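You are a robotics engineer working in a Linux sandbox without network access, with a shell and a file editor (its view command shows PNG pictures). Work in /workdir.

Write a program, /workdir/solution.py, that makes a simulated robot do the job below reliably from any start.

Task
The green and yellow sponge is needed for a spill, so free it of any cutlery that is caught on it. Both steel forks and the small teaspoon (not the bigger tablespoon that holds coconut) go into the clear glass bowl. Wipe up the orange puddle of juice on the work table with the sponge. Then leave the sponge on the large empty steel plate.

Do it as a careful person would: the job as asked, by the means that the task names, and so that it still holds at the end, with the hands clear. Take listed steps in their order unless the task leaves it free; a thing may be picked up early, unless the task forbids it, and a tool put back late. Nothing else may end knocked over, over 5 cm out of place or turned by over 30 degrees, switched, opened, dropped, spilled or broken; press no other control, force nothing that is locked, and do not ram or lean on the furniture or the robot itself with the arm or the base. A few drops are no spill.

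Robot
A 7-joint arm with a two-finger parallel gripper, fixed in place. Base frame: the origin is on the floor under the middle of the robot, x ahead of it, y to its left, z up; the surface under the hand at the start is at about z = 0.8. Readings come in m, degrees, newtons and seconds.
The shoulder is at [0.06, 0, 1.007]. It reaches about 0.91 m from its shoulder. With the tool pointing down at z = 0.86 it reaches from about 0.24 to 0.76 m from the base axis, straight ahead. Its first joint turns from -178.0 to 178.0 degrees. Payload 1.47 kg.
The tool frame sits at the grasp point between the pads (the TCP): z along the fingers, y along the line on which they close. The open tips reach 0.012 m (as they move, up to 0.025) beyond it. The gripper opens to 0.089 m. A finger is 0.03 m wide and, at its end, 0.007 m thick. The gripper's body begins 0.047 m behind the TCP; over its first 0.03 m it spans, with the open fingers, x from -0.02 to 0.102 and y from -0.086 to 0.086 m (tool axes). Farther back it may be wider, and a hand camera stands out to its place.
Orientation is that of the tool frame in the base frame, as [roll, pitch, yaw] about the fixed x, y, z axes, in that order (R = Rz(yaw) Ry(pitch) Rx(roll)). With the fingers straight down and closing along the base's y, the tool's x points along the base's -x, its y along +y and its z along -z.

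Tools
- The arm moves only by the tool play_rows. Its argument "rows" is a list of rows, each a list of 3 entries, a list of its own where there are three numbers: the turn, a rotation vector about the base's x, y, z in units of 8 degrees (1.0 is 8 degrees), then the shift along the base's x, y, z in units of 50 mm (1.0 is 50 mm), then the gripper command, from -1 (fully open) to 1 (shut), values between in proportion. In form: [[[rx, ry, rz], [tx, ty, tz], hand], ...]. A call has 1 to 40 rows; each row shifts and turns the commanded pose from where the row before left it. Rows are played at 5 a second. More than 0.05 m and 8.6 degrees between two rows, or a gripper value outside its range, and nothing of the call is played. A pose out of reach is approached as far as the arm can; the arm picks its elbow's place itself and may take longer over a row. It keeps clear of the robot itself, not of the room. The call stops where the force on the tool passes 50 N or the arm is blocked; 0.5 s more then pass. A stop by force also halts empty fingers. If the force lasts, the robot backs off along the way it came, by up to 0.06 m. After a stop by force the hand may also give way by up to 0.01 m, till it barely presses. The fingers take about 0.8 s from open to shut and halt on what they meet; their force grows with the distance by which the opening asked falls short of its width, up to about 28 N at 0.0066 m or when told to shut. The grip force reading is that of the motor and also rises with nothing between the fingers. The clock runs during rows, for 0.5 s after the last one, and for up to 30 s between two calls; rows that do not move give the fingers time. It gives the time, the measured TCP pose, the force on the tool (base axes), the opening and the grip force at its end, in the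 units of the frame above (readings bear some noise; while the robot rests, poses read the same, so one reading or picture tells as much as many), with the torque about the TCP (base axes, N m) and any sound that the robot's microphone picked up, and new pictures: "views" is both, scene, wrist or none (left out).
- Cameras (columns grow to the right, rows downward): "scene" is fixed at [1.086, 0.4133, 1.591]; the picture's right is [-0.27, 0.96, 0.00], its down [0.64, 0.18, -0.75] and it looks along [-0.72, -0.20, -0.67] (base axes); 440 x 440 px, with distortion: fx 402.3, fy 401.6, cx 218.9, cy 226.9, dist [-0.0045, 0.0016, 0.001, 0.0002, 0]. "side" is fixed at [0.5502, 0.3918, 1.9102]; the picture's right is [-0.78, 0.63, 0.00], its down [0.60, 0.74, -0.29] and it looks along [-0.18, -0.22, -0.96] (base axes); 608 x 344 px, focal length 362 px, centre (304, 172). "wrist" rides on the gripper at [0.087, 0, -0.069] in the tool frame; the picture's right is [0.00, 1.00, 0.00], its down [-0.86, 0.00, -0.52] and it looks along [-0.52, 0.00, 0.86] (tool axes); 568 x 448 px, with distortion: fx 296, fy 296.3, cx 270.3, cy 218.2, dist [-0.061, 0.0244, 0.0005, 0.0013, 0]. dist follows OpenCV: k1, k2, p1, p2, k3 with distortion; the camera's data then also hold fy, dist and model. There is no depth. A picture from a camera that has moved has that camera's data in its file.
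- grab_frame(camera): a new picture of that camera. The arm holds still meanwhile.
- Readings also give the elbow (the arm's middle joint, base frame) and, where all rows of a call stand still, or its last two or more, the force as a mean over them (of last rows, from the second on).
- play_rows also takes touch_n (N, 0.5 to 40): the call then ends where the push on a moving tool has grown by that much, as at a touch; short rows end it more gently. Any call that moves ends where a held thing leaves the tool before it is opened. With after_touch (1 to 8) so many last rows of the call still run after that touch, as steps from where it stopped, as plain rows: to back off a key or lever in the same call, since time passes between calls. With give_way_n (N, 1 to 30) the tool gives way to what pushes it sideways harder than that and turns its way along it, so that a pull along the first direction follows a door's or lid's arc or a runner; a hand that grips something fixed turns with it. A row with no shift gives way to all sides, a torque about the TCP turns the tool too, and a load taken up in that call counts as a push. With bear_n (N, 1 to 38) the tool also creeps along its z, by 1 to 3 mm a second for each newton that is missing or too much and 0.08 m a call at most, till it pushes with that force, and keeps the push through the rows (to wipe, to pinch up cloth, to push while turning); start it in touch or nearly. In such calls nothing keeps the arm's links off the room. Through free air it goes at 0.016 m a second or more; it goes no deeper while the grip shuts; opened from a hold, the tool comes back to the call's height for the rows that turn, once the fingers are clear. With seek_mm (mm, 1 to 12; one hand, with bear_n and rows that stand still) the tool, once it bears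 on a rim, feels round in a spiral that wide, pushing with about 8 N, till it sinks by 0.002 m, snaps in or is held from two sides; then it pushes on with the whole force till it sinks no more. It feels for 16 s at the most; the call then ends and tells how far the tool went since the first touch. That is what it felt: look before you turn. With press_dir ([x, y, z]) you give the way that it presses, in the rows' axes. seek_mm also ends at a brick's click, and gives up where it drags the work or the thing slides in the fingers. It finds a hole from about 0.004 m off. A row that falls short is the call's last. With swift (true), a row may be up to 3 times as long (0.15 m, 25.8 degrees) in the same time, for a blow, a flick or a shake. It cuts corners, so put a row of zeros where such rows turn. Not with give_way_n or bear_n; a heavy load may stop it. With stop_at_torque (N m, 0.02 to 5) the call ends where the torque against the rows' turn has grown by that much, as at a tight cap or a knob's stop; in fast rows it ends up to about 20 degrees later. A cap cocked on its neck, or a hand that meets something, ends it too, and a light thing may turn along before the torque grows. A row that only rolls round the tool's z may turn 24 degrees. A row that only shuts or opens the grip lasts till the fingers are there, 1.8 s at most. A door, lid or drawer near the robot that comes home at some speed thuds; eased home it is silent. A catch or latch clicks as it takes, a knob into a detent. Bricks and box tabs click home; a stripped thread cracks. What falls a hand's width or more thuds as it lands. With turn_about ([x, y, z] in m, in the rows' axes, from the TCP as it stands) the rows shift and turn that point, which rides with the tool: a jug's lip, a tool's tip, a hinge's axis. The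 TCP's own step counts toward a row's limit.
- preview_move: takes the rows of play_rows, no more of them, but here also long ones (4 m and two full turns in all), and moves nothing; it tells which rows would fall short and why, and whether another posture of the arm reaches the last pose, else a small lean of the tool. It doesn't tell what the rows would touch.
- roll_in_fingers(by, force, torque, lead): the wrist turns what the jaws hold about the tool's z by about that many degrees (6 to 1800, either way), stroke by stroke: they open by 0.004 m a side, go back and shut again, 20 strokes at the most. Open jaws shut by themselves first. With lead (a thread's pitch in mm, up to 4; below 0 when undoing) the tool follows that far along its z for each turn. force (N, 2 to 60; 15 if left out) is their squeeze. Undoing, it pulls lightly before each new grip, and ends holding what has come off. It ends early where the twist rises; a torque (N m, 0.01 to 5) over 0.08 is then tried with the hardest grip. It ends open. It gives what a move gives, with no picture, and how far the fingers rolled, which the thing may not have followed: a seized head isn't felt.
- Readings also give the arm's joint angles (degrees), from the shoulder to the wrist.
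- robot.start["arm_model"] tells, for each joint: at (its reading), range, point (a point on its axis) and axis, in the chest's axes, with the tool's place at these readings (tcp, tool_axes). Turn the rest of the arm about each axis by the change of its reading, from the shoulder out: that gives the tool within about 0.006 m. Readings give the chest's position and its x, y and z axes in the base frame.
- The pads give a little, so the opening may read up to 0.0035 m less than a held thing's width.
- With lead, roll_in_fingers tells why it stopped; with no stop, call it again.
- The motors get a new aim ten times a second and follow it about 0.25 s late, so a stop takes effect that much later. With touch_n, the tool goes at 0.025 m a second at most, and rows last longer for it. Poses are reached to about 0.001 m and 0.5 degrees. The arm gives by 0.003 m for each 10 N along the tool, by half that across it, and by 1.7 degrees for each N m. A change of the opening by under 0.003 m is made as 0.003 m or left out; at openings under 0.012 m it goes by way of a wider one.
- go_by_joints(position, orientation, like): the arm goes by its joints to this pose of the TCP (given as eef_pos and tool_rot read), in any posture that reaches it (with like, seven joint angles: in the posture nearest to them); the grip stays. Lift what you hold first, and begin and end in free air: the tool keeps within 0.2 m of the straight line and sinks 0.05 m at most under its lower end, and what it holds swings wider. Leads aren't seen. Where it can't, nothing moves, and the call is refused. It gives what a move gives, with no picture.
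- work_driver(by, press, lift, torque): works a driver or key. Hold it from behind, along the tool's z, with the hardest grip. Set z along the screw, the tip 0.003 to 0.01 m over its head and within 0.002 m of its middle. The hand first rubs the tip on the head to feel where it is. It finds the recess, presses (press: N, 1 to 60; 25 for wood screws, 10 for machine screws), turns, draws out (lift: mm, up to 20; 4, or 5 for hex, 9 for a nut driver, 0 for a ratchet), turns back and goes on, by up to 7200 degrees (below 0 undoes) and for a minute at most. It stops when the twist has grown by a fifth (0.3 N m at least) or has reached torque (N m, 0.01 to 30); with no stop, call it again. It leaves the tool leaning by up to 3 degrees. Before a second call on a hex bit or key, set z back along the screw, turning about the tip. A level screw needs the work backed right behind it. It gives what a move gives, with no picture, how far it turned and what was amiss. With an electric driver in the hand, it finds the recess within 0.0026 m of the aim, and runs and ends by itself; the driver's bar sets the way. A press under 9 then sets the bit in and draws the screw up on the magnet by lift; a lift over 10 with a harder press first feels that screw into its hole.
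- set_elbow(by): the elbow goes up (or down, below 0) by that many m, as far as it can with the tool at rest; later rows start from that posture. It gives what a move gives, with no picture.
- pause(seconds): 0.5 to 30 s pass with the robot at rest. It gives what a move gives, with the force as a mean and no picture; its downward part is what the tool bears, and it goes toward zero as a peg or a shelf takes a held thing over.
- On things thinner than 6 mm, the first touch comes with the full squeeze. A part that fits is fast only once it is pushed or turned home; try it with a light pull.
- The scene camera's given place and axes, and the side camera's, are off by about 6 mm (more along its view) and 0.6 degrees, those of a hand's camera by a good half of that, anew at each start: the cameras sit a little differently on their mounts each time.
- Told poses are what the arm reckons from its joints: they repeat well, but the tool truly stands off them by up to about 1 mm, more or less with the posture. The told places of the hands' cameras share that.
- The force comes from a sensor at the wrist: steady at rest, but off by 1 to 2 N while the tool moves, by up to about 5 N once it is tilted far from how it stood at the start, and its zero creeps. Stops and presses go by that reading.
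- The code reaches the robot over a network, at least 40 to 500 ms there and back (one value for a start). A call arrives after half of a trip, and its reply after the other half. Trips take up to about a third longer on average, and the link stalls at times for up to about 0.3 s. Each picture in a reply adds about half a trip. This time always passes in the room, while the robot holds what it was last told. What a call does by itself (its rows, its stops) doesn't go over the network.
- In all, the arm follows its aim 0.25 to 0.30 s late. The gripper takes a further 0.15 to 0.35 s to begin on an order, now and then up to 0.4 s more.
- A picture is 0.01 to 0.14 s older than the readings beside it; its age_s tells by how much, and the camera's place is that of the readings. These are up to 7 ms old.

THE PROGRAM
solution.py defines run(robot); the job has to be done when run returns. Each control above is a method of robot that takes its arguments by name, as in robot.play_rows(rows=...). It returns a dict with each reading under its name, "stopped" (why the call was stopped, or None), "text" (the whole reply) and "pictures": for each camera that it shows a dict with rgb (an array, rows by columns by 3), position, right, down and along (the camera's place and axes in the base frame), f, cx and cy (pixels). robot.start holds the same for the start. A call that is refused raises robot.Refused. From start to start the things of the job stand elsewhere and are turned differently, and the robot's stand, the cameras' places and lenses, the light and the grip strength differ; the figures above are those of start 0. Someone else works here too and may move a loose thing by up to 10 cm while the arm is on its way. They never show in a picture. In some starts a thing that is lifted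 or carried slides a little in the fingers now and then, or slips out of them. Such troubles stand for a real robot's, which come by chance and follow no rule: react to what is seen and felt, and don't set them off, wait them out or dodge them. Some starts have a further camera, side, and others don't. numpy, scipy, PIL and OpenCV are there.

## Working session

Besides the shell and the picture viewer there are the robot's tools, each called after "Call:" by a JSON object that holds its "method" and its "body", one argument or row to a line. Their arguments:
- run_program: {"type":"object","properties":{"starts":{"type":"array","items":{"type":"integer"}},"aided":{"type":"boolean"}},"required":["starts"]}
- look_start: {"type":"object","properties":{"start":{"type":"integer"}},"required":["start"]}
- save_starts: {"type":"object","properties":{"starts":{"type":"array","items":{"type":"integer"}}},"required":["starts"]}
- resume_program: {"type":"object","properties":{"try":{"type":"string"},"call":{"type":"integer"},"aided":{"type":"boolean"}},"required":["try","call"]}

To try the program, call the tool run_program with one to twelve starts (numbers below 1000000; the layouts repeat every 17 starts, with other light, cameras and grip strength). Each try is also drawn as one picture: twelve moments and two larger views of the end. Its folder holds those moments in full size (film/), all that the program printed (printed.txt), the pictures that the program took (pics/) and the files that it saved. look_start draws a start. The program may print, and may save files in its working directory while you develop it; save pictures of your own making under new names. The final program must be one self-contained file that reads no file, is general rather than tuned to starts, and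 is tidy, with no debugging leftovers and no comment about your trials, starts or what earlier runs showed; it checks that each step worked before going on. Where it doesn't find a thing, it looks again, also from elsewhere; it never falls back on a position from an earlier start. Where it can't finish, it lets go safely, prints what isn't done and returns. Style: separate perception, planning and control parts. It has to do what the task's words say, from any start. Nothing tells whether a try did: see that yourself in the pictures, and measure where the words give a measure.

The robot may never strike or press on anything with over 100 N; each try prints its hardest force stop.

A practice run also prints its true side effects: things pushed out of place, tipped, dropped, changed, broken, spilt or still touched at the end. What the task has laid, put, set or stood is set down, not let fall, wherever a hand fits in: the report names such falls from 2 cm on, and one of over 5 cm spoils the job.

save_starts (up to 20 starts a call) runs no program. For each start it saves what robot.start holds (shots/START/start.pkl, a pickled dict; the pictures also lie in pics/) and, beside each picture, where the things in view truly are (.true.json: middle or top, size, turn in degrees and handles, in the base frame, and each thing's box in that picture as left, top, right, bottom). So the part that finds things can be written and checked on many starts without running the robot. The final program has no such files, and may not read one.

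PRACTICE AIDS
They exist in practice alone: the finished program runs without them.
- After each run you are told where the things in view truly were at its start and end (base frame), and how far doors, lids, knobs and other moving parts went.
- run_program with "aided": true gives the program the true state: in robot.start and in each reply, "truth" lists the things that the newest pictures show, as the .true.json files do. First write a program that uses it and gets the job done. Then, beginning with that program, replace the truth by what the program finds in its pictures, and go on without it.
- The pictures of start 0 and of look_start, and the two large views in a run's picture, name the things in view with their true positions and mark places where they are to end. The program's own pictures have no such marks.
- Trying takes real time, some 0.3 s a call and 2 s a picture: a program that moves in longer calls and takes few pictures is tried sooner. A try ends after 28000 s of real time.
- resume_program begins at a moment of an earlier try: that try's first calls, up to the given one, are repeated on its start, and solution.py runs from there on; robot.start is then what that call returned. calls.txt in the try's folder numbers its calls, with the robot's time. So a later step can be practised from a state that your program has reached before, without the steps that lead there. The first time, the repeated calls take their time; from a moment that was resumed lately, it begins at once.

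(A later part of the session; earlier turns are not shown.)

```bash
cd /workdir && cat src/f_plan.py src/g_control.py
```

```text
# ======================================================================================
# Planning
# ======================================================================================

CRUISE_Z = 1.02
LOOK_OPENING = 0.026
PINCH_OPENING = 0.017
RELEASE_OPENING = 0.022
SPONGE_SQUEEZE = 0.045


def cheapest_first(ranked):
    """The options of a list of (cost, option), in order."""
    return [option for _, option in sorted(ranked, key=lambda entry: entry[0])]


def in_reach(pose):
    """A rough test by the place of the wrist."""
    outward = unit(azimuth(pose.place))
    wrist = pose.backed(0.247).place - 0.076 * outward - SHOULDER
    return np.linalg.norm(wrist) < 0.633 and wrist @ outward > 0.1


def within_reach(pose):
    """The nearest pose further in or further out that the arm reaches."""
    outward = unit(azimuth(pose.place))
    options = (pose.shifted(shift * outward) for shift in sorted(np.arange(-30, 31) / 100, key=abs))
    return next((option for option in options if in_reach(option)), pose)


def aloft(pose):
    """The pose backed along the fingers until it is above all things."""
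    return within_reach(pose.backed(max(CRUISE_Z - pose.place[2], 0) / -pose.axes[2, 2]))


def at_ease(pose):
    """A high pose in the middle of the arm's range, on the same side."""
    return Pose(from_shoulder(azimuth(pose.place), 0.45, CRUISE_Z + 0.1), azimuth(pose.place))


def between(start, goal, step, turn):
    """Poses from start to goal, both included, on a sweep about the shoulder."""
    ends = np.array([[azimuth(pose.place), apart(pose.place, SHOULDER), pose.place[2], pose.heading, pose.pitch,
                      pose.roll] for pose in (start, goal)])
    change = ends[1] - ends[0]
    length = np.linalg.norm([np.radians(change[0]) * ends[:, 1].max(), *change[1:3]])
    count = int(max(1, np.ceil(length / step), np.ceil(np.linalg.norm(change[3:]) / turn)))
    return [Pose(from_shoulder(*values[:3]), *values[3:]) for values in np.linspace(*ends, count + 1)]


def route(start, goal):
    """Stops on the way between two high poses: the arm swings and turns at the smaller radius."""
    radii = [apart(pose.place, SHOULDER) for pose in (start, goal)]
    goal = replace(goal, heading=azimuth(goal.place) + wrap(goal.heading - azimuth(goal.place)))
    if apart(start.place, goal.place) < 0.12 and abs(start.heading - goal.heading) < 45:
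        return [goal]
    radius = np.clip(min(radii), 0.36, 0.58)
    return [replace(pose, place=from_shoulder(azimuth(pose.place), radius, max(pose.place[2], CRUISE_Z)))
            for pose in (start, goal)] + [goal]


def survey_stations(middle, number):
    """Looks straight down over the table; each further survey looks from other places."""
    offsets = np.array([-60, -45, -28, -12, 4, 20, 36, 50]) + (0, 8, -8)[number % 3]
    radii = [(0.38, 0.56), (0.62, 0.33), (0.46, 0.65)][number % 3]
    return [Pose(from_shoulder(middle + offset, radii[k % 2], 1.17), middle + offset, CAMERA_DOWN_PITCH)
            for k, offset in enumerate(offsets)]


def overhead(place, turns=(0, 60, -60, 90, -90), height=0.34):
    """A look straight down at a place, which the fingers do not hide."""
    options = [Pose(place, heading, CAMERA_DOWN_PITCH).bringing(
        CAMERA_ON_TOOL, at_height(place - 0.06 * unit(heading), TABLE_Z + height))
        for heading in azimuth(place) + np.array(turns)]
    return next((option for option in options if in_reach(option)), within_reach(options[0]))


def flanks(piece):
    """Looks straight down on both sides of a piece, which show how close its tall neighbours stand."""
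    ahead = piece.place + 0.05 * unit(azimuth(piece.place))
    return [overhead(ahead + across * unit(piece.yaw + 90), turns=[0]) for across in (-0.06, 0.06)]


def past_the_sponge(place):
    """A look down at a place over the front edge of the held sponge."""
    heading = azimuth(place) + 60
    return within_reach(Pose(at_height(place - 0.045 * unit(heading), CRUISE_Z), heading))


def crowding(terrain, pose, hand, floor):
    """A cost for the hand coming close to, or into, anything above the floor on its way in to a pose."""
    points = np.vstack([pose.backed(distance).to_base(hand) for distance in (0.0, 0.03, 0.06)])
    points[:, 2] = np.maximum(points[:, 2], floor + 0.005)
    costs = {0.012: 1.5, 0.003: 4.0, -0.006: 4.0, -0.015: 4.0}
    return sum(cost for margin, cost in costs.items() if terrain.intrusion(points, margin) > 0)


@dataclass(frozen=True)
class Pinch:
    """A way to take a piece: how far toward its head, and how the hand is turned and leaned to it."""
    along: float
    turn: float
    pitch: float
    roll: float

    def pose(self, piece):
        """The pose where the finger tips, about to shut, just touch what the piece lies on."""
        tips = np.vstack([finger_tiers(PINCH_OPENING, side)[0] for side in (-1, 1)])
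        pose = Pose(piece.spot(self.along), piece.yaw + self.turn, self.pitch, self.roll)
        return pose.backed((pose.to_base(tips)[:, 2].min() - piece.place[2]) / pose.axes[2, 2])

    def awkwardness(self, piece):
        """Upright is best, and at the neck, which stands highest and is where the piece balances."""
        shallow = abs(self.roll) * (piece.spot(self.along - 0.015)[2] < piece.place[2] + 0.008)
        return (abs(self.along + 0.003) / 0.01 + 2.5 * (self.turn == 0) + abs(self.pitch) / 8 + (self.pitch < 0)
                + abs(self.roll) / 5 + shallow / 3)


PLAIN_PINCH = Pinch(-0.003, 180, 0, 0)


def is_hemmed_in(piece, terrain):
    return crowding(terrain, PLAIN_PINCH.pose(piece), hand_points(LOOK_OPENING), piece.place[2]) > 2


def plan_pinches(piece, terrain, failed):
    """Ways to take a piece, the best first; after failed ones, room counts for more."""
    hand, ranked = hand_points(LOOK_OPENING), []
    offsets = [along for along in (-0.003, -0.016, -0.03, -0.045) if along > -0.25 * piece.kind.length]
    for way in itertools.product(offsets, (180, 0), (0, 12, -12, 22, -22, 32), (0, 9, -9, 17, -17)):
        pinch = Pinch(*way)
        pose = pinch.pose(piece)
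        if in_reach(pose) and in_reach(pose.backed(0.11)):
            room = (1 + len(failed)) * crowding(terrain, pose, hand, piece.place[2])
            ranked.append((pinch.awkwardness(piece) + room + 3 * failed.count(pinch), pinch))
    return cheapest_first(ranked)


def plan_shove(piece, sponge):
    """The ends of a stroke with shut fingers that moves the sponge off a piece on the table, if it is too close."""
    fingers = PLAIN_PINCH.pose(piece).to_base(np.vstack([finger_tiers(LOOK_OPENING, side)[2] for side in (-1, 1)]))
    if sponge is None or piece.is_on_sponge or not sponge.covers(fingers, 0.002).any():
        return None
    away = unit(piece.yaw + 90) * np.sign(unit(piece.yaw + 90) @ (sponge.place - piece.place))
    side = sponge.place + ((sponge.points - sponge.place) @ away).min() * away
    heading = azimuth(side) + wrap(piece.yaw - azimuth(side), 180)
    start = Pose(at_height(side - 0.014 * away, TABLE_Z + 0.018 + tip_reach(0.0)), heading)
    return start, start.shifted(0.036 * away)


def plan_into_bowl(kind, held, level_pitch, bowl, terrain, shunned):
    """Poses that lay a held piece deep in the bowl, if possible not at a shunned heading; the best first."""
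    hand, middle, ranked = hand_points(RELEASE_OPENING), (held.min(0) + held.max(0)) / 2, []
    for turn, less in itertools.product(range(-180, 180, 20), (0, 8, 16)):
        heading = azimuth(bowl) + turn
        pose = Pose(bowl, heading, level_pitch + kind.rest_slope - less).bringing(middle, bowl)
        shifts = lattice(np.arange(0, 0.05, 0.004), np.arange(-2, 3) * 0.012, [0.0]) @ level_axes(heading)
        rises = np.maximum(terrain.intrusion(shifts[:, None] + pose.to_base(held)),
                           terrain.intrusion(shifts[:, None] + pose.to_base(hand), 0.006))
        pose = pose.shifted(shifts[rises.argmin()] + rises.min() * UP)
        if in_reach(pose) and in_reach(pose.shifted(0.13 * UP)):
            tried = sum(abs(wrap(heading - other)) < 35 for other in shunned)
            ranked.append((rises.min() + abs(turn) / 30000 + max(pose.pitch - 40, 0) / 1500 + 0.03 * tried, pose))
    return cheapest_first(ranked)


def laid_piece(piece, pose, held, pinch):
    """The held piece as it lies when let go at this pose."""
    slope = (pose.pitch - pinch.pitch) * (1 if pinch.turn else -1)
    laid = replace(piece, outline=piece.outline.sloped(slope), yaw=pose.heading - pinch.turn)
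    return replace(laid, place=laid.place + pose.to_base(held).mean(0) - laid.points.mean(0))


def sponge_grip(sponge, turn, along=0.0):
    return Pose(at_height(sponge.place + along * unit(sponge.yaw), SPONGE_TOP + 0.002), sponge.yaw + turn)


def plan_sponge_grips(sponge, terrain):
    """Ways (turn, along) to take the sponge across its width, the best first."""
    def cost(way):
        pose = sponge_grip(sponge, *way)
        return (crowding(terrain, pose, hand_points(FULLY_OPEN), TABLE_Z + 0.01) + 200 * abs(way[1])
                + abs(wrap(pose.heading - azimuth(pose.place))) / 180)

    return sorted(itertools.product((0, 180), (0.0, -0.015, 0.015)), key=cost)


def plan_wipe(wet, held, terrain):
    """Corners of a path to and fro over the wet points that keeps the held sponge off other things."""
    body, options = np.vstack([held, hand_points(SPONGE_SQUEEZE)]), []
    for turn in range(-90, 91, 15):
        heading = azimuth(wet.mean(0)) + turn
        axes = level_axes(heading)
        local = wet @ axes.T
        middle, half = (local.max(0) + local.min(0)) / 2, (local.max(0) - local.min(0)) / 2
        length, width = max(half[0] + 0.01, 0.035), max(half[1] - 0.01, 0.01)
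        corners, swept = [], np.zeros(len(wet), bool)
        for number, across in enumerate(np.linspace(-width, width, int(np.ceil(width / 0.0125)) + 1)):
            lane = middle + lattice(np.linspace(-length, length, 15) * (-1) ** number, [across], [0.0])
            poses = [Pose(at_height(spot, SPONGE_TOP + 0.006), heading) for spot in lane @ axes]
            free = [k for k, pose in enumerate(poses) if terrain.intrusion(pose.to_base(body), 0.012) < 0]
            if len(free) > 3 and free[-1] - free[0] == len(free) - 1:
                corners += [poses[free[0]], poses[free[-1]]]
                swept |= (np.abs(local[:, None, :2] - lane[free, :2]) < (0.015, 0.015)).all(2).any(1)
        if corners and all(in_reach(pose) for pose in corners):
            options.append((swept.mean() - 0.004 * len(corners) - half[1], corners))
    return max(options, key=lambda option: option[0])[1] if options else []


def plan_onto_plate(held, plate, terrain):
    """Poses that set the held sponge on the plate, the best first."""
    hand, ranked = hand_points(0.08), []
    bottom = np.array([*held[:, :2].mean(0), held[:, 2].max()])
    for inset, pitch, turn in itertools.product((0.0, 0.015, 0.03), (0, 10, 20), (0, 45, -45, 90, -90)):
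        spot = plate - inset * unit(azimuth(plate)) + PLATE.face[0, 1] * UP
        pose = Pose(plate, azimuth(plate) + turn, pitch).bringing(bottom, spot)
        if in_reach(pose) and in_reach(pose.backed(0.06)):
            room = crowding(terrain, pose, hand, TABLE_Z + 0.02)
            ranked.append((100 * inset + pitch / 2 + abs(turn) / 180 + room, pose))
    return cheapest_first(ranked)


# ======================================================================================
# Control
# ======================================================================================

class Setback(Exception):
    """A step did not work; it may after a new look."""


class FellShort(Setback):
    """The arm did not get to a pose in its present posture."""


class Arm:
    """Moves the hand, and knows its pose and what it holds."""

    def __init__(self, robot):
        self.robot, self.reading = robot, robot.start
        self.finger_command = float(np.clip(1 - 2 * self.reading["width"] / FULLY_OPEN, -1, 1))
        self.mounting = None
        self.held = None

    @property
    def pose(self):
        """The hand's pose; its heading counts whole turns as the last joint does."""
        axes = Rotation.from_euler("xyz", self.reading["tool_rot"], degrees=True).as_matrix()
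        pose = Pose.from_axes(self.reading["eef_pos"], axes)
        by_joint = azimuth(pose.place) - self.reading["joint angles"][6]
        return replace(pose, heading=by_joint + wrap(pose.heading - by_joint))

    @property
    def tips_z(self):
        tips = [finger_tiers(self.reading["width"], side)[0] for side in (-1, 1)]
        return self.pose.to_base(np.vstack(tips))[:, 2].min()

    @property
    def is_gripping(self):
        return self.reading["width"] > 0.0012 and self.reading["grip_force"] > 2.5

    def rows(self, path):
        return [[(Rotation.from_matrix(b.axes @ a.axes.T).as_rotvec(degrees=True) / 8).tolist(),
                 ((b.place - a.place) / 0.05).tolist(), self.finger_command] for a, b in zip(path, path[1:])]

    def path(self, goals, step):
        path = [self.pose]
        for goal in goals:
            path += between(path[-1], goal, step, 7.0)[1:]
        return path

    def play(self, path, **options):
        """Follow a path; tell whether a touch that was asked for ended it."""
        rows = self.rows(path)
        for first in range(0, len(rows), 40):
            self.reading = self.robot.play_rows(rows=rows[first:first + 40], **options)
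            stop, aim = self.reading["stopped"], path[min(first + 40, len(rows))]
            if self.held is not None and not self.is_gripping:
                raise Setback("what the hand held has slipped out")
            if stop and "touch_n" in options and "changed by" in stop:
                return True
            if stop:
                raise Setback(f"the arm was stopped: {stop}")
            if apart(self.pose.place, aim.place) > 0.012 or abs(wrap(self.pose.heading - aim.heading)) > 6:
                raise FellShort("the arm fell short of a pose")
        return False

    def move(self, goal, step=0.025, **options):
        """Go to a pose nearby, turning the short way."""
        heading = self.pose.heading + wrap(goal.heading - self.pose.heading)
        return self.play(self.path([replace(goal, heading=heading)], step), **options)

    def feel_down(self, goal, step, force):
        """Go toward a pose until the hand touches something; tell whether it did."""
        return self.move(goal, step, touch_n=force)

    def rise(self):
        if self.pose.place[2] < CRUISE_Z - 0.01:
            self.move(within_reach(self.pose.at_height(CRUISE_Z)))

    def withdraw(self):
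        """Back out along the fingers, then go up."""
        if self.pose.place[2] < CRUISE_Z - 0.05:
            self.move(self.pose.backed(0.04), 0.012)
        self.rise()

    def fly(self, stops):
        """Go through high poses; if the arm falls short or its elbow swings out, go to the last by the joints."""
        with contextlib.suppress(FellShort):
            self.play(self.path(stops, 0.04 if self.held is None else 0.025))
            if abs(self.reading["joint angles"][2]) < 30:
                return
        goal = stops[-1]
        if not (self.take_posture(goal) or self.take_posture(at_ease(self.pose)) and self.take_posture(goal)):
            raise FellShort("the arm finds no way to a pose")

    def travel(self, goal):
        """Go high over everything to a pose, or to the nearest one above it."""
        self.rise()
        self.fly(route(self.pose, aloft(goal)))

    def take_posture(self, goal):
        """Go to a high pose with the elbow up; tell whether the robot could."""
        orientation = Rotation.from_matrix(goal.axes).as_euler("xyz", degrees=True)
        like = [azimuth(goal.place), -30, 0, 120, 0, 60, azimuth(goal.place) - goal.heading]
        try:
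            self.reading = self.robot.go_by_joints(position=goal.place.tolist(), orientation=orientation.tolist(),
                                                   like=like)
        except self.robot.Refused:
            return False
        return True

    def reaches(self, goal):
        """Ask the robot whether it can go to a low pose by the usual way."""
        stops = route(self.pose, aloft(goal))
        goal = replace(goal, heading=stops[-1].heading)
        path = [self.pose]
        for stop in (*stops, goal):
            path += between(path[-1], stop, 0.1, 25.0)[1:]
        return "fall short" not in self.robot.preview_move(rows=self.rows(path))["text"]

    def grip(self, width):
        self.finger_command = float(np.clip(1 - 2 * width / FULLY_OPEN, -1, 1))
        self.reading = self.robot.play_rows(rows=[[[0, 0, 0], [0, 0, 0], self.finger_command]] * 2)

    def release(self, width):
        self.held = None
        self.grip(width)

    def rub(self, corners, force):
        """Slide along these corners, bearing down with this force."""
        for corner in corners:
            self.move(corner.at_height(self.pose.place[2]), 0.008, bear_n=force)

    def look(self):
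        picture = self.robot.grab_frame(camera="wrist")["pictures"]["wrist"]
        return View(picture, (self.pose, self.reading["width"], self.held), self.mounting)

    def look_from(self, pose):
        """Look from this pose, or from as near to it as the arm gets."""
        with contextlib.suppress(FellShort):
            self.travel(pose)
        return self.look()
```

```bash
cd /workdir && cat src/h_job.py
```

```text
# ======================================================================================
# The job
# ======================================================================================

class Hopeless(Exception):
    """A step cannot be done, and trying again will not help."""


class Job:
    """The steps of the job; each looks, plans, moves and checks, and raises a Setback if the check fails."""
    SURVEYS = 5
    WIPES = 6
    ATTEMPTS = 14

    def __init__(self, robot):
        self.robot, self.arm, self.scene = robot, Arm(robot), Scene()
        self.surveys = 0
        self.focus = None           # where the last step went on, to be looked at after a setback
        self.taken_at = None        # the pose at which the held thing was taken
        self.failed_pinches = []
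        self.spill = None           # the puddle before the first wipe
        self.wipes = 0

    # ---- looking ----

    def survey(self):
        """Look over the whole table, starting from where the start pictures show the sponge."""
        if self.surveys == self.SURVEYS:
            raise Hopeless("it was not found anywhere on the table")
        fixed = [View(picture) for name, picture in self.robot.start["pictures"].items() if name == "scene"]
        hint = self.scene.sponge or find_sponge(fixed, Grid(SHOULDER + (0.3, 0, 0), (0.8, 1.4), 0.003))
        middle = azimuth(self.robot.start["eef_pos"] if hint is None else hint.place)
        stations = survey_stations(middle, self.surveys)[::-1 if azimuth(self.arm.pose.place) > middle else 1]
        self.surveys += 1
        self.arm.rise()
        if self.arm.held is None:
            self.arm.grip(0.012)
        views = [self.arm.look_from(stations[0])]
        for station in stations[1:]:
            with contextlib.suppress(FellShort):
                self.arm.fly([station])
            views.append(self.arm.look())
        grid = Grid(from_shoulder(middle, 0.48, TABLE_Z), (0.9, 1.6), 0.002, middle)
        if self.arm.mounting is None:
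            self.arm.mounting = calibrate(views, grid)
        else:
            align(views, grid)
        self.scene.note_survey(views, grid)

    def find(self, getter):
        """Survey the table until the scene knows a thing."""
        while getter() is None:
            self.survey()
        return getter()

    def look_from_both_sides(self, place):
        return [self.arm.look_from(overhead(place, [turn])) for turn in (-60, 60)]

    def look_around(self, place):
        self.scene.note_close_look(self.look_from_both_sides(place), place)

    def dish_shift(self, dish):
        """Look for a dish from where the hand is; tell how far it is from where it was, or None."""
        old = self.scene.dishes[dish]
        edges = Edges([self.arm.look()], Grid(old, (0.5, 0.5), 0.002))
        place = find_dish(edges, dish, apart(edges.grid.points(TABLE_Z), old) < 0.14)
        if place is None:
            return None
        self.scene.note_dish(dish, place)
        return place - old

    def go_over(self, dish, plan):
        """Bring what is held above its planned pose in a dish that is seen to be there; give that pose."""
        for _ in range(4):
            pose = self.first_in_reach(plan(self.scene.dishes[dish]))
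            self.arm.travel(pose.at_height(CRUISE_Z))
            shift = self.dish_shift(dish)
            if shift is None:
                self.look_around(self.scene.dishes[dish])
            elif np.linalg.norm(shift) < 0.015:
                return pose.shifted(shift)
        self.scene.dishes[dish] = None
        raise Setback(f"the {dish.name} is not where it was")

    def is_still_there(self, dish):
        shift = self.dish_shift(dish)
        return shift is not None and np.linalg.norm(shift) < 0.015

    def first_in_reach(self, options, pose_of=lambda pose: pose):
        """The first planned option that the robot itself says it can reach."""
        for option in options[:15]:
            if self.arm.reaches(pose_of(option)):
                return option
        raise Setback("no pose for it is within reach")

    # ---- cutlery ----

    def stow_cutlery(self):
        """Bring piece after piece to the bowl, seeking those whose place is not known."""
        while self.scene.missing():
            self.find(lambda: self.scene.dishes[BOWL])
            if self.scene.loose:
                self.put_in_bowl(*self.pick_up(self.scene.next_piece()))
            else:
                self.seek_cutlery()

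    def seek_cutlery(self):
        """Look for lost pieces beside the sponge, then over the whole table, then in the bowl."""
        if self.scene.sponge is not None:
            self.look_around(self.scene.sponge.place)
        if not self.scene.loose:
            self.survey()
        if not self.scene.loose:
            self.count_bowl()

    def pick_up(self, known):
        """Take a piece by its neck; give it as last seen, and the way it is held."""
        arm, self.focus = self.arm, known.place
        view = arm.look_from(overhead(known.place))
        piece = confirm(known, view)
        if piece is None:
            self.scene.refuted.append(known)
            raise Setback(f"the {known.kind.name} is not where it was")
        self.make_room(piece)
        views = [*self.scene.survey_views, view]
        terrain = self.scene.terrain(piece.place, views, leaving_out=known)
        if is_hemmed_in(piece, terrain):
            views += [arm.look_from(pose) for pose in flanks(piece)]
            terrain = self.scene.terrain(piece.place, views, leaving_out=known)
        pinch = self.first_in_reach(plan_pinches(piece, terrain, self.failed_pinches), lambda way: way.pose(piece))
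        piece = self.straddle(piece, pinch)
        arm.grip(0.0)
        if not arm.is_gripping:
            self.failed_pinches.append(pinch)
            raise Setback(f"the fingers missed the {piece.kind.name}")
        self.scene.loose.remove(known)
        self.taken_at, self.focus, arm.held = arm.pose, None, arm.pose.to_tool(piece.points)
        arm.withdraw()
        return piece, pinch

    def make_room(self, piece):
        """Push the sponge aside if a piece has fallen so close to it that no finger fits between."""
        arm, stroke = self.arm, plan_shove(piece, self.scene.sponge)
        if stroke is not None:
            start, end = stroke
            arm.grip(0.0)
            arm.travel(start)
            arm.move(start.backed(0.04))
            if arm.feel_down(start, 0.003, 2.0):
                arm.move(arm.pose.backed(0.002))
            arm.move(end.at_height(arm.pose.place[2]), 0.004, touch_n=6.0)
            raise Setback("the sponge had to be pushed aside")

    def straddle(self, piece, pinch):
        """Bring the finger tips down on both sides of a piece, just clear of what it lies on; give it as last seen."""
        arm = self.arm
        arm.grip(LOOK_OPENING)
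        arm.travel(pinch.pose(piece))
        arm.move(pinch.pose(piece).backed(0.11))
        piece = self.follow(piece)
        arm.move(pinch.pose(piece).backed(0.1))
        if arm.feel_down(pinch.pose(piece).backed(0.018), 0.005, 3.5):
            self.failed_pinches.append(pinch)
            raise Setback(f"something is in the way of the {piece.kind.name}")
        piece = self.follow(piece)
        pose = pinch.pose(piece)
        arm.move(pose.backed(0.015), 0.005)
        arm.grip(PINCH_OPENING)
        arm.feel_down(pose.backed(TABLE_Z - piece.place[2] - 0.005), 0.001, 1.5)
        arm.move(arm.pose.backed(0.0015 if arm.tips_z > TABLE_Z + 0.015 else 0.0008))
        return piece

    def follow(self, piece):
        """Look again at a piece under the hand."""
        piece = refit(piece, [self.arm.look()], 0.008, 3)
        if piece.score < 0.45 * piece.kind.least_fit:
            raise Setback(f"the {piece.kind.name} has been moved")
        return piece

    def put_in_bowl(self, piece, pinch):
        """Lower the held piece until it touches deep in the bowl, and only then let go."""
        arm = self.arm
        shunned = [other.yaw + pinch.turn for other in self.scene.stowed]

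        def plan(bowl):
            terrain = self.scene.terrain(bowl, self.scene.survey_views)
            return plan_into_bowl(piece.kind, arm.held, pinch.pitch, bowl, terrain, shunned)

        for slack in (0.015, 0.02, 0.025, 0.035):
            pose = self.go_over(BOWL, plan)
            arm.move(pose.shifted(0.1 * UP))
            if not arm.feel_down(pose.shifted(0.02 * UP), 0.005, 3.5):
                arm.feel_down(pose.shifted(-0.015 * UP), 0.002, 2.0)
            if self.is_still_there(BOWL) and arm.pose.place[2] < pose.place[2] + slack:
                break
            shunned.append(pose.heading)
            arm.rise()
        else:
            raise Setback(f"the {piece.kind.name} does not go down into the bowl")
        laid = laid_piece(piece, arm.pose, arm.held, pinch)
        self.failed_pinches, self.focus = [], self.scene.dishes[BOWL]
        arm.release(RELEASE_OPENING)
        arm.withdraw()
        self.check_bowl(laid)

    def check_bowl(self, laid):
        """See that a piece let go in the bowl has stayed there; if it is hidden, that it lies nowhere around."""
        scene, bowl = self.scene, self.scene.dishes[BOWL]
        seen = find_in_bowl(self.look_into_bowl(), bowl, laid.kind, scene.stowed)
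        if seen is None:
            views = self.look_from_both_sides(bowl)
            seen = next(filter(None, (find_in_bowl(view, bowl, laid.kind, scene.stowed) for view in views)), None)
            if seen is None:
                self.note_strays(views, bowl)
        if laid.kind in scene.missing(besides=scene.loose):
            scene.stowed.append(seen or laid)

    def note_strays(self, views, place):
        """Take note of pieces that have newly turned up around a place, if a look from above bears them out."""
        scene, known = self.scene, list(self.scene.loose)
        scene.note_close_look(views, place)
        scene.loose = [piece for piece in scene.loose if any(piece.coincides(other) for other in known)
                       or confirm(piece, self.arm.look_from(overhead(piece.place)))]

    def look_into_bowl(self):
        return self.arm.look_from(overhead(self.scene.dishes[BOWL], height=0.42))

    def count_bowl(self):
        """Take note of lost pieces that have fallen into the bowl."""
        scene, view = self.scene, self.look_into_bowl()
        for kind in scene.missing(besides=scene.loose):
            seen = find_in_bowl(view, scene.dishes[BOWL], kind, scene.stowed)
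            scene.stowed += [] if seen is None else [seen]

    # ---- sponge ----

    def take_sponge(self):
        """Take the sponge across its width, once its top is seen to be bare."""
        arm = self.arm
        if arm.held is not None:
            return
        known = self.find(lambda: self.scene.sponge)
        self.focus = known.place
        view = arm.look_from(overhead(known.place))
        sponge = self.follow_sponge(known, view, 0.02)
        if sponge.bare < 0.93:
            raise Setback("something still lies on the sponge")
        terrain = self.scene.terrain(sponge.place, [*self.scene.survey_views, view], leaving_out=known)
        way = self.first_in_reach(plan_sponge_grips(sponge, terrain), lambda way: sponge_grip(sponge, *way))
        arm.grip(FULLY_OPEN)
        arm.travel(sponge_grip(sponge, *way))
        arm.move(sponge_grip(sponge, *way).backed(0.06))
        sponge = self.follow_sponge(sponge, arm.look(), 0.01)
        arm.move(sponge_grip(sponge, *way).backed(0.035))
        if arm.feel_down(sponge_grip(sponge, *way), 0.005, 3.5):
            raise Setback("something is in the way of the sponge")
        sponge = self.follow_sponge(sponge, arm.look(), 0.012)
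        arm.grip(SPONGE_SQUEEZE)
        if not arm.is_gripping:
            raise Setback("the fingers missed the sponge")
        self.scene.sponge = None
        self.taken_at, self.focus, arm.held = arm.pose, None, arm.pose.to_tool(sponge.points)
        arm.withdraw()
        if not shows_sponge(arm.look()):
            raise Setback("what the hand holds is not the sponge")

    @staticmethod
    def follow_sponge(known, view, tolerance):
        sponge = find_sponge([view], Grid(known.place, (0.3, 0.3), 0.002))
        if sponge is None or apart(sponge.place, known.place) > tolerance:
            raise Setback("the sponge has been moved")
        return replace(sponge, yaw=known.yaw + wrap(sponge.yaw - known.yaw, 180))

    def wipe_juice(self):
        """Wipe over the whole puddle, then over what is seen to be left of it."""
        spill = self.spill = self.spill or self.study_spill()
        self.take_sponge()
        wet = spill.points
        for _ in range(2):
            self.wipe(wet)
            self.wipes += 1
            wet = spill.left_in(self.arm.look_from(past_the_sponge(spill.middle)))
            if len(wet) == 0:
                return
        if self.wipes >= self.WIPES:
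            raise Hopeless("some juice does not come off")
        raise Setback("the sponge does not wipe well as it is held")

    def study_spill(self):
        """See the puddle from where it will be checked after wiping."""
        middle = self.find(lambda: self.scene.puddle).mean(0)
        views = [self.arm.look_from(past_the_sponge(middle))]
        spill = find_spill(views, middle) or find_spill(self.scene.survey_views, middle)
        if spill is None:
            self.scene.puddle = None
            raise Setback("the puddle is not where it was seen")
        return spill

    def wipe(self, wet):
        """One pass to and fro over the wet points, bearing down lightly."""
        arm = self.arm
        corners = plan_wipe(wet, arm.held, self.scene.terrain(wet.mean(0), views=[]))
        if not corners:
            raise Hopeless("there is no room for the sponge")
        arm.travel(corners[0])
        arm.move(corners[0].shifted(0.035 * UP))
        if not arm.feel_down(corners[0].shifted(-0.012 * UP), 0.002, 3.0) or arm.pose.place[2] > SPONGE_TOP + 0.02:
            raise Setback("the sponge did not come down on the table")
        arm.rub(corners[1:], 5.0)
        arm.withdraw()

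    def park_sponge(self):
        """Set the sponge down on the plate, and see that it lies there."""
        arm = self.arm
        while not self.sponge_is_parked():
            self.find(lambda: self.scene.dishes[PLATE])
            self.take_sponge()
            for _ in range(4):
                pose = self.go_over(PLATE, lambda plate: plan_onto_plate(
                    arm.held, plate, self.scene.terrain(plate, self.scene.survey_views)))
                arm.move(pose.shifted(0.05 * UP))
                arm.feel_down(pose.shifted(-0.015 * UP), 0.003, 2.5)
                if self.is_still_there(PLATE) and arm.pose.place[2] < pose.place[2] + 0.018:
                    break
                arm.rise()
            else:
                raise Setback("the sponge does not go down on the plate")
            self.focus = self.scene.dishes[PLATE]
            arm.release(0.08)
            arm.withdraw()
            arm.travel(overhead(self.focus))
            self.scene.note_close_look([arm.look()], self.focus)
            if not self.sponge_is_parked():
                raise Setback("the sponge is not seen on the plate")

    def sponge_is_parked(self):
        sponge, plate = self.scene.sponge, self.scene.dishes[PLATE]
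        return sponge is not None and plate is not None and apart(sponge.points, plate).max() < PLATE.radius

    # ---- setbacks ----

    def let_go(self):
        """Set down what is held where it was taken, and get clear."""
        arm = self.arm
        if arm.held is not None and arm.is_gripping:
            self.focus = self.taken_at.place
            arm.travel(self.taken_at)
            arm.move(self.taken_at.backed(0.05))
            arm.feel_down(self.taken_at.at_height(TABLE_Z + 0.02), 0.002, 3.0)
        if self.focus is None:
            self.focus = arm.pose.place
        if arm.is_gripping:
            arm.release(FULLY_OPEN if arm.reading["width"] > LOOK_OPENING else LOOK_OPENING)
        arm.held = None
        arm.withdraw()

    def recover(self):
        """Get clear, and look afresh at where the trouble was."""
        self.let_go()
        self.look_around(self.focus)
        bowl = self.scene.dishes[BOWL]
        if bowl is not None and apart(bowl, self.focus) < Scene.CLOSE_RANGE and self.scene.missing(self.scene.loose):
            self.count_bowl()
        self.focus = None

    def persist(self, step):
        """Do a step, looking again after each setback; give what went wrong if it stays undone."""
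        trouble = None
        for _ in range(self.ATTEMPTS):
            try:
                if trouble is not None:
                    self.recover()
                step()
                return None
            except (Setback, self.robot.Refused) as error:
                trouble = error
            except Hopeless as error:
                return error
        return trouble

    def attempt(self, step):
        """Persist with a step; if it stays undone, let go safely and give the reason."""
        self.surveys = 0
        trouble = self.persist(step)
        if trouble is not None:
            self.persist(self.let_go)
        return trouble


def run(robot):
    """Do the steps in their order; a lost piece that turns up later is still put into the bowl."""
    job = Job(robot)
    cutlery = job.attempt(job.stow_cutlery)
    juice = job.attempt(job.wipe_juice)
    sponge = job.attempt(job.park_sponge)
    if job.scene.loose:
        cutlery = job.attempt(job.stow_cutlery)
    for trouble, aim in ((cutlery, "put the forks and the teaspoon into the bowl"), (juice, "wipe up the juice"),
                         (sponge, "leave the sponge on the plate")):
        if trouble is not None:
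            print(f"Not done: {aim} ({trouble}).")
```

```bash
cd /workdir && cat src/b_view.py src/d_colour.py && cat dev/lib.py dev/ed.py dev/build.sh dev/f.sh
```

```text
# ======================================================================================
# Perception: cameras
# ======================================================================================

class Grid:
    """A level raster: columns along the bearing yaw, rows to the left of it."""

    def __init__(self, centre, size, cell, yaw=0.0):
        self.cell, self.yaw = cell, yaw
        self.axes = level_axes(yaw)[:2, :2]
        columns, rows = (int(round(s / cell)) | 1 for s in size)
        self.shape = (rows, columns)
        self.origin = np.asarray(centre)[:2] - np.array([columns // 2, rows // 2]) * cell @ self.axes

    def to_world(self, cells):
        return self.origin + np.asarray(cells, float) * self.cell @ self.axes

    def to_cells(self, points):
        return (np.asarray(points)[..., :2] - self.origin) @ self.axes.T / self.cell

    def value_at(self, layer, point):
        return sample(layer.astype(np.float32), self.to_cells(point))

    def points(self, z):
        rows, columns = np.indices(self.shape)
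        return np.dstack([self.to_world(np.dstack([columns, rows])), np.broadcast_to(z, self.shape)])


def sample(image, pixels, outside=0):
    """Interpolated values of an image at (column, row) places of any array shape."""
    pixels = np.asarray(pixels, np.float32)
    flat = pixels.reshape(-1, 2)
    padded = np.zeros((-(-len(flat) // 1024) * 1024, 2), np.float32)
    padded[:len(flat)] = flat
    values = cv2.remap(image, padded.reshape(-1, 1024, 2), None, cv2.INTER_LINEAR, borderValue=(outside,) * 4)
    return values.reshape(len(padded), -1)[:len(flat)].reshape(pixels.shape[:-1] + image.shape[2:])


def blur(image, sigma):
    return cv2.GaussianBlur(image, (0, 0), sigma)


def morph(image, operation, radius):
    """A morphological operation with a disc of this radius in cells."""
    disc = cv2.getStructuringElement(cv2.MORPH_ELLIPSE, (2 * int(round(radius)) + 1,) * 2)
    if image.dtype == bool:
        return cv2.morphologyEx(image.astype(np.uint8), operation, disc) > 0
    return cv2.morphologyEx(image, operation, disc)


class View:
    """One picture with its camera; for the hand camera, tool is (pose, opening, points of what is held)."""

    def __init__(self, picture, tool=None, mounting=None):
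        self.rgb = np.ascontiguousarray(picture["rgb"], np.float32)
        self.told_place = np.array(picture["position"], float)
        self.told_axes = np.array([picture["right"], picture["down"], picture["along"]], float)
        self.focal = np.array([picture["f"], picture.get("fy", picture["f"])], float)
        self.centre = np.array([picture["cx"], picture["cy"]], float)
        self.lens = np.array(picture.get("dist", np.zeros(5)), float)
        self.tool = tool
        self.remount(np.zeros(6) if mounting is None else mounting)
        self.mask_hand()

    def remount(self, error):
        """Correct the camera by its mounting error: a shift and a small turn in its own axes."""
        self.place = self.told_place + error[:3] @ self.told_axes
        self.axes = Rotation.from_rotvec(error[3:]).as_matrix().T @ self.told_axes

    def mask_hand(self):
        """Mark the pixels that show the room and not the fingers or what they hold."""
        hand = np.zeros(self.rgb.shape[:2], np.uint8)
        if self.tool is not None:
            pose, width, held = self.tool
            fingers = [finger_tiers(width, side) for side in (-1, 1)]
            parts = [np.vstack(pair) for tiers in fingers for pair in zip(tiers, tiers[1:])]
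            for part in parts + ([] if held is None else [held]):
                cv2.fillConvexPoly(hand, cv2.convexHull(self.project(pose.to_base(part)).astype(np.int32)), 1)
            hand[int(0.92 * len(hand)):] = 1
        self.usable = 1 - cv2.dilate(hand, np.ones((15, 15), np.uint8)).astype(np.float32)
        self.usable[:2] = self.usable[-2:] = self.usable[:, :2] = self.usable[:, -2:] = 0

    def project(self, points):
        local = (np.asarray(points, float) - self.place) @ self.axes.T
        depth = np.maximum(local[..., 2], 1e-3)
        x, y = np.clip(local[..., 0] / depth, -1.8, 1.8), np.clip(local[..., 1] / depth, -1.8, 1.8)
        k1, k2, p1, p2, k3 = self.lens
        r2 = x * x + y * y
        gain = 1 + r2 * (k1 + r2 * (k2 + r2 * k3))
        bent = [x * gain + 2 * p1 * x * y + p2 * (r2 + 2 * x * x), y * gain + p1 * (r2 + 2 * y * y) + 2 * p2 * x * y]
        return np.stack(bent, -1) * self.focal + self.centre

    def rays(self, pixels):
        """Directions through these pixels, in the camera's axes."""
        matrix = np.array([[self.focal[0], 0, self.centre[0]], [0, self.focal[1], self.centre[1]], [0, 0, 1]])
        flat = cv2.undistortPoints(np.asarray(pixels, float).reshape(-1, 1, 2), matrix, self.lens).reshape(-1, 2)
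        return np.column_stack([flat, np.ones(len(flat))])

    def meet(self, rays, z):
        """Where these rays meet the level plane at height z."""
        directions = rays @ self.axes
        return self.place + directions * (z - self.place[2]) / np.minimum(directions[:, 2:], -1e-3)

    def from_above(self, grid, z):
        """The picture redrawn on the grid at height z, and where it is valid."""
        pixels = self.project(grid.points(z)).astype(np.float32)
        return (cv2.remap(self.rgb, pixels, None, cv2.INTER_LINEAR, borderMode=cv2.BORDER_REPLICATE),
                cv2.remap(self.usable, pixels, None, cv2.INTER_LINEAR) > 0.99)

    def sees(self, points):
        return sample(self.usable, self.project(points)) > 0.99


def fuse(views, grid, z, feature, layers):
    """Mean over the views of a feature of the plane at height z; steep views count most."""
    total = np.zeros((layers, *grid.shape), np.float32)
    weights = np.zeros(grid.shape, np.float32)
    points = grid.points(z)
    for view in views:
        rgb, valid = view.from_above(grid, z)
        if valid.any():
            x, y, width, height = cv2.boundingRect(valid.astype(np.uint8))
            part = np.s_[y:y + height, x:x + width]
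            steepness = (view.place[2] - z) / np.linalg.norm(points[part] - view.place, axis=2)
            weight = (valid[part] * steepness ** 4).astype(np.float32)
            total[(slice(None), *part)] += weight * feature(rgb[part])
            weights[part] += weight
    return total / np.maximum(weights, 1e-6)


def grain(rgb, fine=0.8, coarse=4.0):
    """The fine texture of a picture, free of slow changes of light."""
    grey = rgb.mean(2)
    return blur(grey, fine) - blur(grey, coarse)


def table_matches(first, second, grid, half=12, search=9):
    """Pairs of places at which two maps of the table show the same bits of wood grain."""
    (a, a_valid), (b, b_valid) = first, second
    reach = half + search
    shared = cv2.erode((a_valid & b_valid).astype(np.uint8), np.ones((2 * reach + 1,) * 2, np.uint8),
                       borderValue=0)
    pairs = []
    for row, column in np.argwhere(shared[::20, ::20]) * 20:
        fit = cv2.matchTemplate(b[row - reach:row + reach + 1, column - reach:column + reach + 1],
                                a[row - half:row + half + 1, column - half:column + half + 1], cv2.TM_CCOEFF_NORMED)
        _, best, _, (u, v) = cv2.minMaxLoc(fit)
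        if best > 0.7 and 0 < u < 2 * search and 0 < v < 2 * search:
            du = 0.5 * (fit[v, u + 1] - fit[v, u - 1]) / max(2 * best - fit[v, u + 1] - fit[v, u - 1], 1e-6)
            dv = 0.5 * (fit[v + 1, u] - fit[v - 1, u]) / max(2 * best - fit[v + 1, u] - fit[v - 1, u], 1e-6)
            pairs.append([(column, row), (column + u - search + du, row + v - search + dv)])
    return grid.to_world(np.reshape(pairs, (-1, 2, 2)))


def table_ties(views, grid):
    """For each two views that overlap: their numbers and their matching places."""
    maps = [(grain(rgb), valid) for rgb, valid in (view.from_above(grid, TABLE_Z) for view in views)]
    ties = [(i, j, table_matches(maps[i], maps[j], grid)) for i, j in itertools.combinations(range(len(views)), 2)]
    return [(i, j, pairs) for i, j, pairs in ties if len(pairs) >= 8]


def align(views, grid):
    """Shift each view by the millimetre or two that it disagrees with the others about the table's grain."""
    ties, own = table_ties(views, grid), np.eye(len(views))
    if ties:
        gaps = [np.median(pairs[:, 1] - pairs[:, 0], axis=0) for _, _, pairs in ties]
        shifts = np.linalg.lstsq([own[i] - own[j] for i, j, _ in ties], gaps, rcond=1e-6)[0]
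        for view, shift in zip(views, shifts):
            view.place = view.place + (*shift, 0.0)


def calibrate(views, grid):
    """Mounting error of the hand camera, such that all views agree about the table's grain."""
    ties = []
    for i, j, pairs in table_ties(views, grid):
        points = np.dstack([pairs, np.full((len(pairs), 2), TABLE_Z)])
        ties.append([(view, view.rays(view.project(points[:, k]))) for k, view in enumerate((views[i], views[j]))])
    spread = np.array([0.003] * 3 + [0.006] * 3)

    def misfit(scaled):
        for view in views:
            view.remount(scaled * spread)
        gaps = [(a.meet(a_rays, TABLE_Z) - b.meet(b_rays, TABLE_Z))[:, :2].ravel() for (a, a_rays), (b, b_rays) in ties]
        return np.concatenate([gap / 0.001 for gap in gaps] + [scaled])

    error = optimize.least_squares(misfit, np.zeros(6), loss="soft_l1").x * spread
    for view in views:
        view.remount(error)
        view.mask_hand()
    return error


# ======================================================================================
# Perception: things known by their colour
# ======================================================================================

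SPONGE_FIT = 0.35
DROP_AREA = 0.005 ** 2


def colour_layers(rgb):
    return np.moveaxis(blur(rgb, 0.8), -1, 0)


def is_green(red, green, blue):
    return np.minimum(green - red, green - blue) > 0.04 * (red + green + blue + 30)


def is_yellow(red, green, blue):
    return (np.minimum(red, green) - blue > 0.11 * (red + green + blue + 30)) & (np.abs(green - red) < 0.13 * red)


def find_sponge(views, grid):
    """The sponge by its top, green or (turned over) yellow, or None."""
    for is_face in (is_green, is_yellow):
        face = is_face(*fuse(views, grid, SPONGE_TOP, colour_layers, 3)).astype(np.float32)
        near = Grid(grid.to_world(cv2.minMaxLoc(blur(face, 0.02 / grid.cell))[3]), (0.16, 0.16), 0.001)
        face = is_face(*fuse(views, near, SPONGE_TOP, colour_layers, 3)).astype(np.float32)
        whole, points, fits = morph(face, cv2.MORPH_CLOSE, 14), near.points(SPONGE_TOP), []
        for yaw in range(0, 180, 2):
            model = Sponge(points[80, 80], yaw, 1.0)
            top, surround = model.covers(points[20:-20, 20:-20]), model.covers(points[20:-20, 20:-20], 0.008)
            _, score, _, cell = cv2.minMaxLoc(cv2.filter2D(whole, -1, (2.0 * top - surround) / top.sum(),
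                                                           borderType=cv2.BORDER_CONSTANT))
            fits.append((score, yaw, cell))
        score, yaw, cell = max(fits)
        if score > SPONGE_FIT:
            sponge = Sponge(at_height(near.to_world(cell), SPONGE_TOP), yaw, 1.0)
            return replace(sponge, bare=face[sponge.covers(points, -0.006)].mean())
    return None


def shows_sponge(view):
    """Whether the sponge fills the gap between the fingers."""
    spots = view.tool[0].to_base(lattice(np.linspace(-0.015, 0.015, 7), np.linspace(-0.01, 0.01, 5), [0.003]))
    colours = sample(view.rgb, view.project(spots)).T
    return (is_green(*colours) | is_yellow(*colours)).mean() > 0.6


def find_puddle(views, grid):
    """The cells of the one wide, evenly orange patch on the table, or None."""
    colours = fuse(views, grid, TABLE_Z, colour_layers, 3)
    red, green, blue = colours
    hue = (green - blue) / np.maximum(red - blue, 1)
    glow = (red - blue) * ((hue > 0.3) & (hue < 0.72) & (red - blue > 0.2 * (red + blue)))
    _, least, _, (column, row) = cv2.minMaxLoc(morph(glow.astype(np.float32), cv2.MORPH_ERODE, 0.016 / grid.cell))
    if least < 35:
        return None
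    alike = resembles(colours, colours[:, row, column], 0.16)
    labels, _ = ndimage.label(morph(alike, cv2.MORPH_OPEN, 0.004 / grid.cell))
    return ndimage.binary_fill_holes(labels == labels[row, column]) if labels[row, column] else None


def resembles(colours, colour, tolerance):
    """Where the colour layers are like this colour: in brightness within the tolerance, closer in tint."""
    ratio = np.log((colours + 5) / (np.reshape(colour, (3, 1, 1)) + 5))
    return (np.abs(ratio.mean(0)) < tolerance) & (np.abs(ratio - ratio.mean(0)).max(0) < tolerance / 2)


class Spill:
    """The puddle's cells, with the colours in and around it, as seen before wiping."""

    def __init__(self, views, grid, cells):
        self.grid, self.cells = grid, cells
        self.colours = fuse(views, grid, TABLE_Z, colour_layers, 3)
        self.points = grid.points(TABLE_Z)[cells][::5]
        self.middle = self.points.mean(0)

    def widened(self, margin):
        return morph(self.cells, cv2.MORPH_DILATE, margin / self.grid.cell)

    def left_in(self, view):
        """The points that are still nearer to the juice's orange than to the table's brown, if more than a drop."""
        colours = fuse([view], self.grid, TABLE_Z, colour_layers, 3)
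        around = self.widened(0.03) & ~self.widened(0.01) & colours.any(0) & self.colours.any(0)
        colours *= np.median((self.colours[:, around] + 1) / (colours[:, around] + 1), axis=1).reshape(3, 1, 1)
        old, new = (red - blue for red, _, blue in (self.colours, colours))
        wet = (new > (np.median(old[self.cells]) + np.median(old[around])) / 2) & self.widened(0.003)
        wet = morph(wet, cv2.MORPH_OPEN, 0.002 / self.grid.cell)
        return self.grid.points(TABLE_Z)[wet & (wet.sum() * self.grid.cell ** 2 > DROP_AREA)][::5]


def find_spill(views, place):
    grid = Grid(place, (0.22, 0.22), 0.001)
    cells = find_puddle(views, grid)
    return None if cells is None else Spill(views, grid, cells)

import sys, glob, pickle, time, os
sys.path.insert(0,'/workdir/dev')
from grid import grid as mosaic
src=''.join(open(f).read() for f in sorted(glob.glob('/workdir/src/*.py')))
exec(compile(src,'SRC','exec'))
def load(f, err=None):
    p=pickle.load(open(f,'rb'))
    v=View(p,(Pose.from_axes(p['pos'],p['R']),p['width'],p.get('held')) if p.get('cam','wrist')=='wrist' else None, err); v.truth=p.get('truth'); v.file=f
    return v
def views(run,tag,err=None): return [load(f,err) for f in sorted(glob.glob(f'{run}/p*_{tag}.pkl'))]
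def show(ims,cols,w=None): mosaic([np.clip(i,0,255).astype(np.uint8)[...,::-1] if i.ndim==3 else np.clip(i,0,255).astype(np.uint8) for i in ims],cols,'/workdir/dev/g.png',w)
def tru(v,name): return [t for t in (v.truth or []) if t['name']==name]
BIG=lambda: Grid((0.4,0.15),(1.1,1.7),0.002)
def cal(run):
    f=run+'/cal.npy'
    if not os.path.exists(f): np.save(f,calibrate(views(run,'survey'),BIG()))
    return np.load(f)

def alltruth(vs,name):
    o={}
    for v in vs:
        for t in tru(v,name): o[tuple(t['centre'])]=t
    return list(o.values())
def label(vs,p,yaw):
    b=min([(apart(t['centre'],p),n,t) for n in('fork','teaspoon','tablespoon','glass mixing bowl','draining plate') for t in alltruth(vs,n)],key=lambda x:x[0],default=(1,))
    if b[0]>0.05: return '-'
    d=level_axes(b[2]['yaw'])@(p-np.array(b[2]['centre']))*1000
    return '%s:%.0f,%.0f/%.0f'%(b[1][:4],d[0],d[1],wrap(yaw-b[2]['yaw']))
def pl(vs,ps): return ' '.join('[%s%s %.2f %s]'%(p.kind.name[:3],oid(p),p.score,label(vs,p.place,p.yaw)) for p in ps)
def syaw(t):
    c=np.array(t['corners'])[:,:2]; return bearing(max((c[1]-c[0],c[2]-c[1]),key=np.linalg.norm))
def ortho(vs,g,z=0.8):
    best=np.zeros(g.shape); out=np.zeros((*g.shape,3),np.float32); P=g.points(z)
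    for v in vs:
        rgb,valid=v.from_above(g,z); w=valid*(v.place[2]-z)/np.linalg.norm(P-v.place,axis=2)
        m=w>best; out[m]=rgb[m]; best[m]=w[m]
    return out
def draw(v,ps):
    im=v.rgb.copy()
    for p,col in zip(ps,[(255,0,0),(0,255,0),(0,120,255),(255,255,0),(255,0,255)]*3):
        for c in v.project(p.points): cv2.circle(im,tuple(c.round().astype(int)),1,col,-1)
    return im
def scene_of(run):
    f=run+'/scene.pk'; vs=views(run,'survey',cal(run))[:8]; S=Scene()
    if os.path.exists(f):
        d=pickle.load(open(f,'rb')); K={k.name:k for k in(FORK,TEASPOON,TABLESPOON)}
        S.dishes={BOWL:d['b'],PLATE:d['p']}; S.sponge=Sponge(*d['s']); S.puddle=d['w']; S.loose=[Piece(K[n],K[n].face_up,p,y,s) for n,p,y,s in d['l']]
        S.survey_views,S.surveyed_points=vs,S.known_points(); return S
    m=np.mean([azimuth(v.tool[0].place) for v in vs])+4.4
    S.note_survey(vs,Grid(from_shoulder(m,0.48,TABLE_Z),(0.9,1.6),0.002,m))
    pickle.dump(dict(b=S.dishes[BOWL],p=S.dishes[PLATE],s=(S.sponge.place,S.sponge.yaw,S.sponge.bare),w=S.puddle,l=[(p.kind.name,p.place,p.yaw,p.score) for p in S.loose]),open(f,'wb'))
    return S
def tmap(T,poses=(),w=0.026,k=2.5):
    im=cv2.resize(cv2.applyColorMap(np.clip((T.heights-0.8)/0.18*255,0,255).astype(np.uint8),cv2.COLORMAP_TURBO)[...,::-1].copy(),None,fx=k,fy=k,interpolation=0)
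    for p in poses:
        for c in T.grid.to_cells(p.to_base(hand_points(w))): im[int(c[1]*k+1),int(c[0]*k+1)]=255
    return im.astype(np.float32)

def oid(p): return next((' r%d'%r for r,o in zip((0,180,97,-97,50,-50),any_way_up(p.kind)) if o is p.outline),' s')

import json
def pic(run,n,err=None,width=0.026):
    f=f'{run}/pics/{n:03d}_wrist'; p=json.load(open(f+'.json')); p['rgb']=cv2.imread(f+'.png')[...,::-1]
    y=np.array(p['right']); d,a=np.array(p['down']),np.array(p['along'])
    x=-0.857*d-0.515*a; x/=np.linalg.norm(x); z=np.cross(x,y); R=np.column_stack([x,y,z])
    v=View(p,(Pose.from_axes(np.array(p['position'])-R@CAMERA_ON_TOOL,R),width,None),err); v.truth=None; v.n=n; return v
def picnums(run): return sorted(int(os.path.basename(f)[:3]) for f in glob.glob(run+'/pics/*_wrist.png'))
def times(run): return {int(l.split()[0]):float(l.split()[1]) for l in open(run+'/calls.txt') if l.split()[0].isdigit()}
def lab(im,s):
    im=np.ascontiguousarray(im); cv2.putText(im,s,(5,40),0,1.4,(255,255,0),3); return im
def sub(f,a,b):
    f='/workdir/src/'+f+'.py' if '/' not in f else f
    s=open(f).read(); assert s.count(a)==1,(f,a,s.count(a)); open(f,'w').write(s.replace(a,b))
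def cut(f,a,b,new):
    f='/workdir/src/'+f+'.py' if '/' not in f else f
    s=open(f).read(); assert s.count(a)==1,(f,a,s.count(a)); i=s.index(a); j=s.index(b,i+1); open(f,'w').write(s[:i]+new+s[j:])
#!/bin/bash
cd /workdir; cat src/*.py > solution.py
for f in "$@"; do cat dev/$f.py >> solution.py; done
python3 -m pyflakes solution.py 2>/dev/null; python3 -c "exec(open('solution.py').read())"; wc -l solution.py
#!/bin/bash
# compact log: f.sh run from to
grep -v "^.\{7\}dish_shift\|go_over\|find_sponge\|feel_down False\|grip .*g0\.[0-9]$\|take_posture True" /workdir/runs/$1/log.txt | sed 's/Pose//; s/first_in_reach//; s/\[tablespoon.*//; s/note  \[\[[^]]*\] \[[^]]*\]\]/note/; s/, /,/g; s/\([^0-9]\)0\./\1./g' | cut -c1-170 | awk -v a=${2:-0} -v b=${3:-9999} '$1>=a && $1<=b'
```

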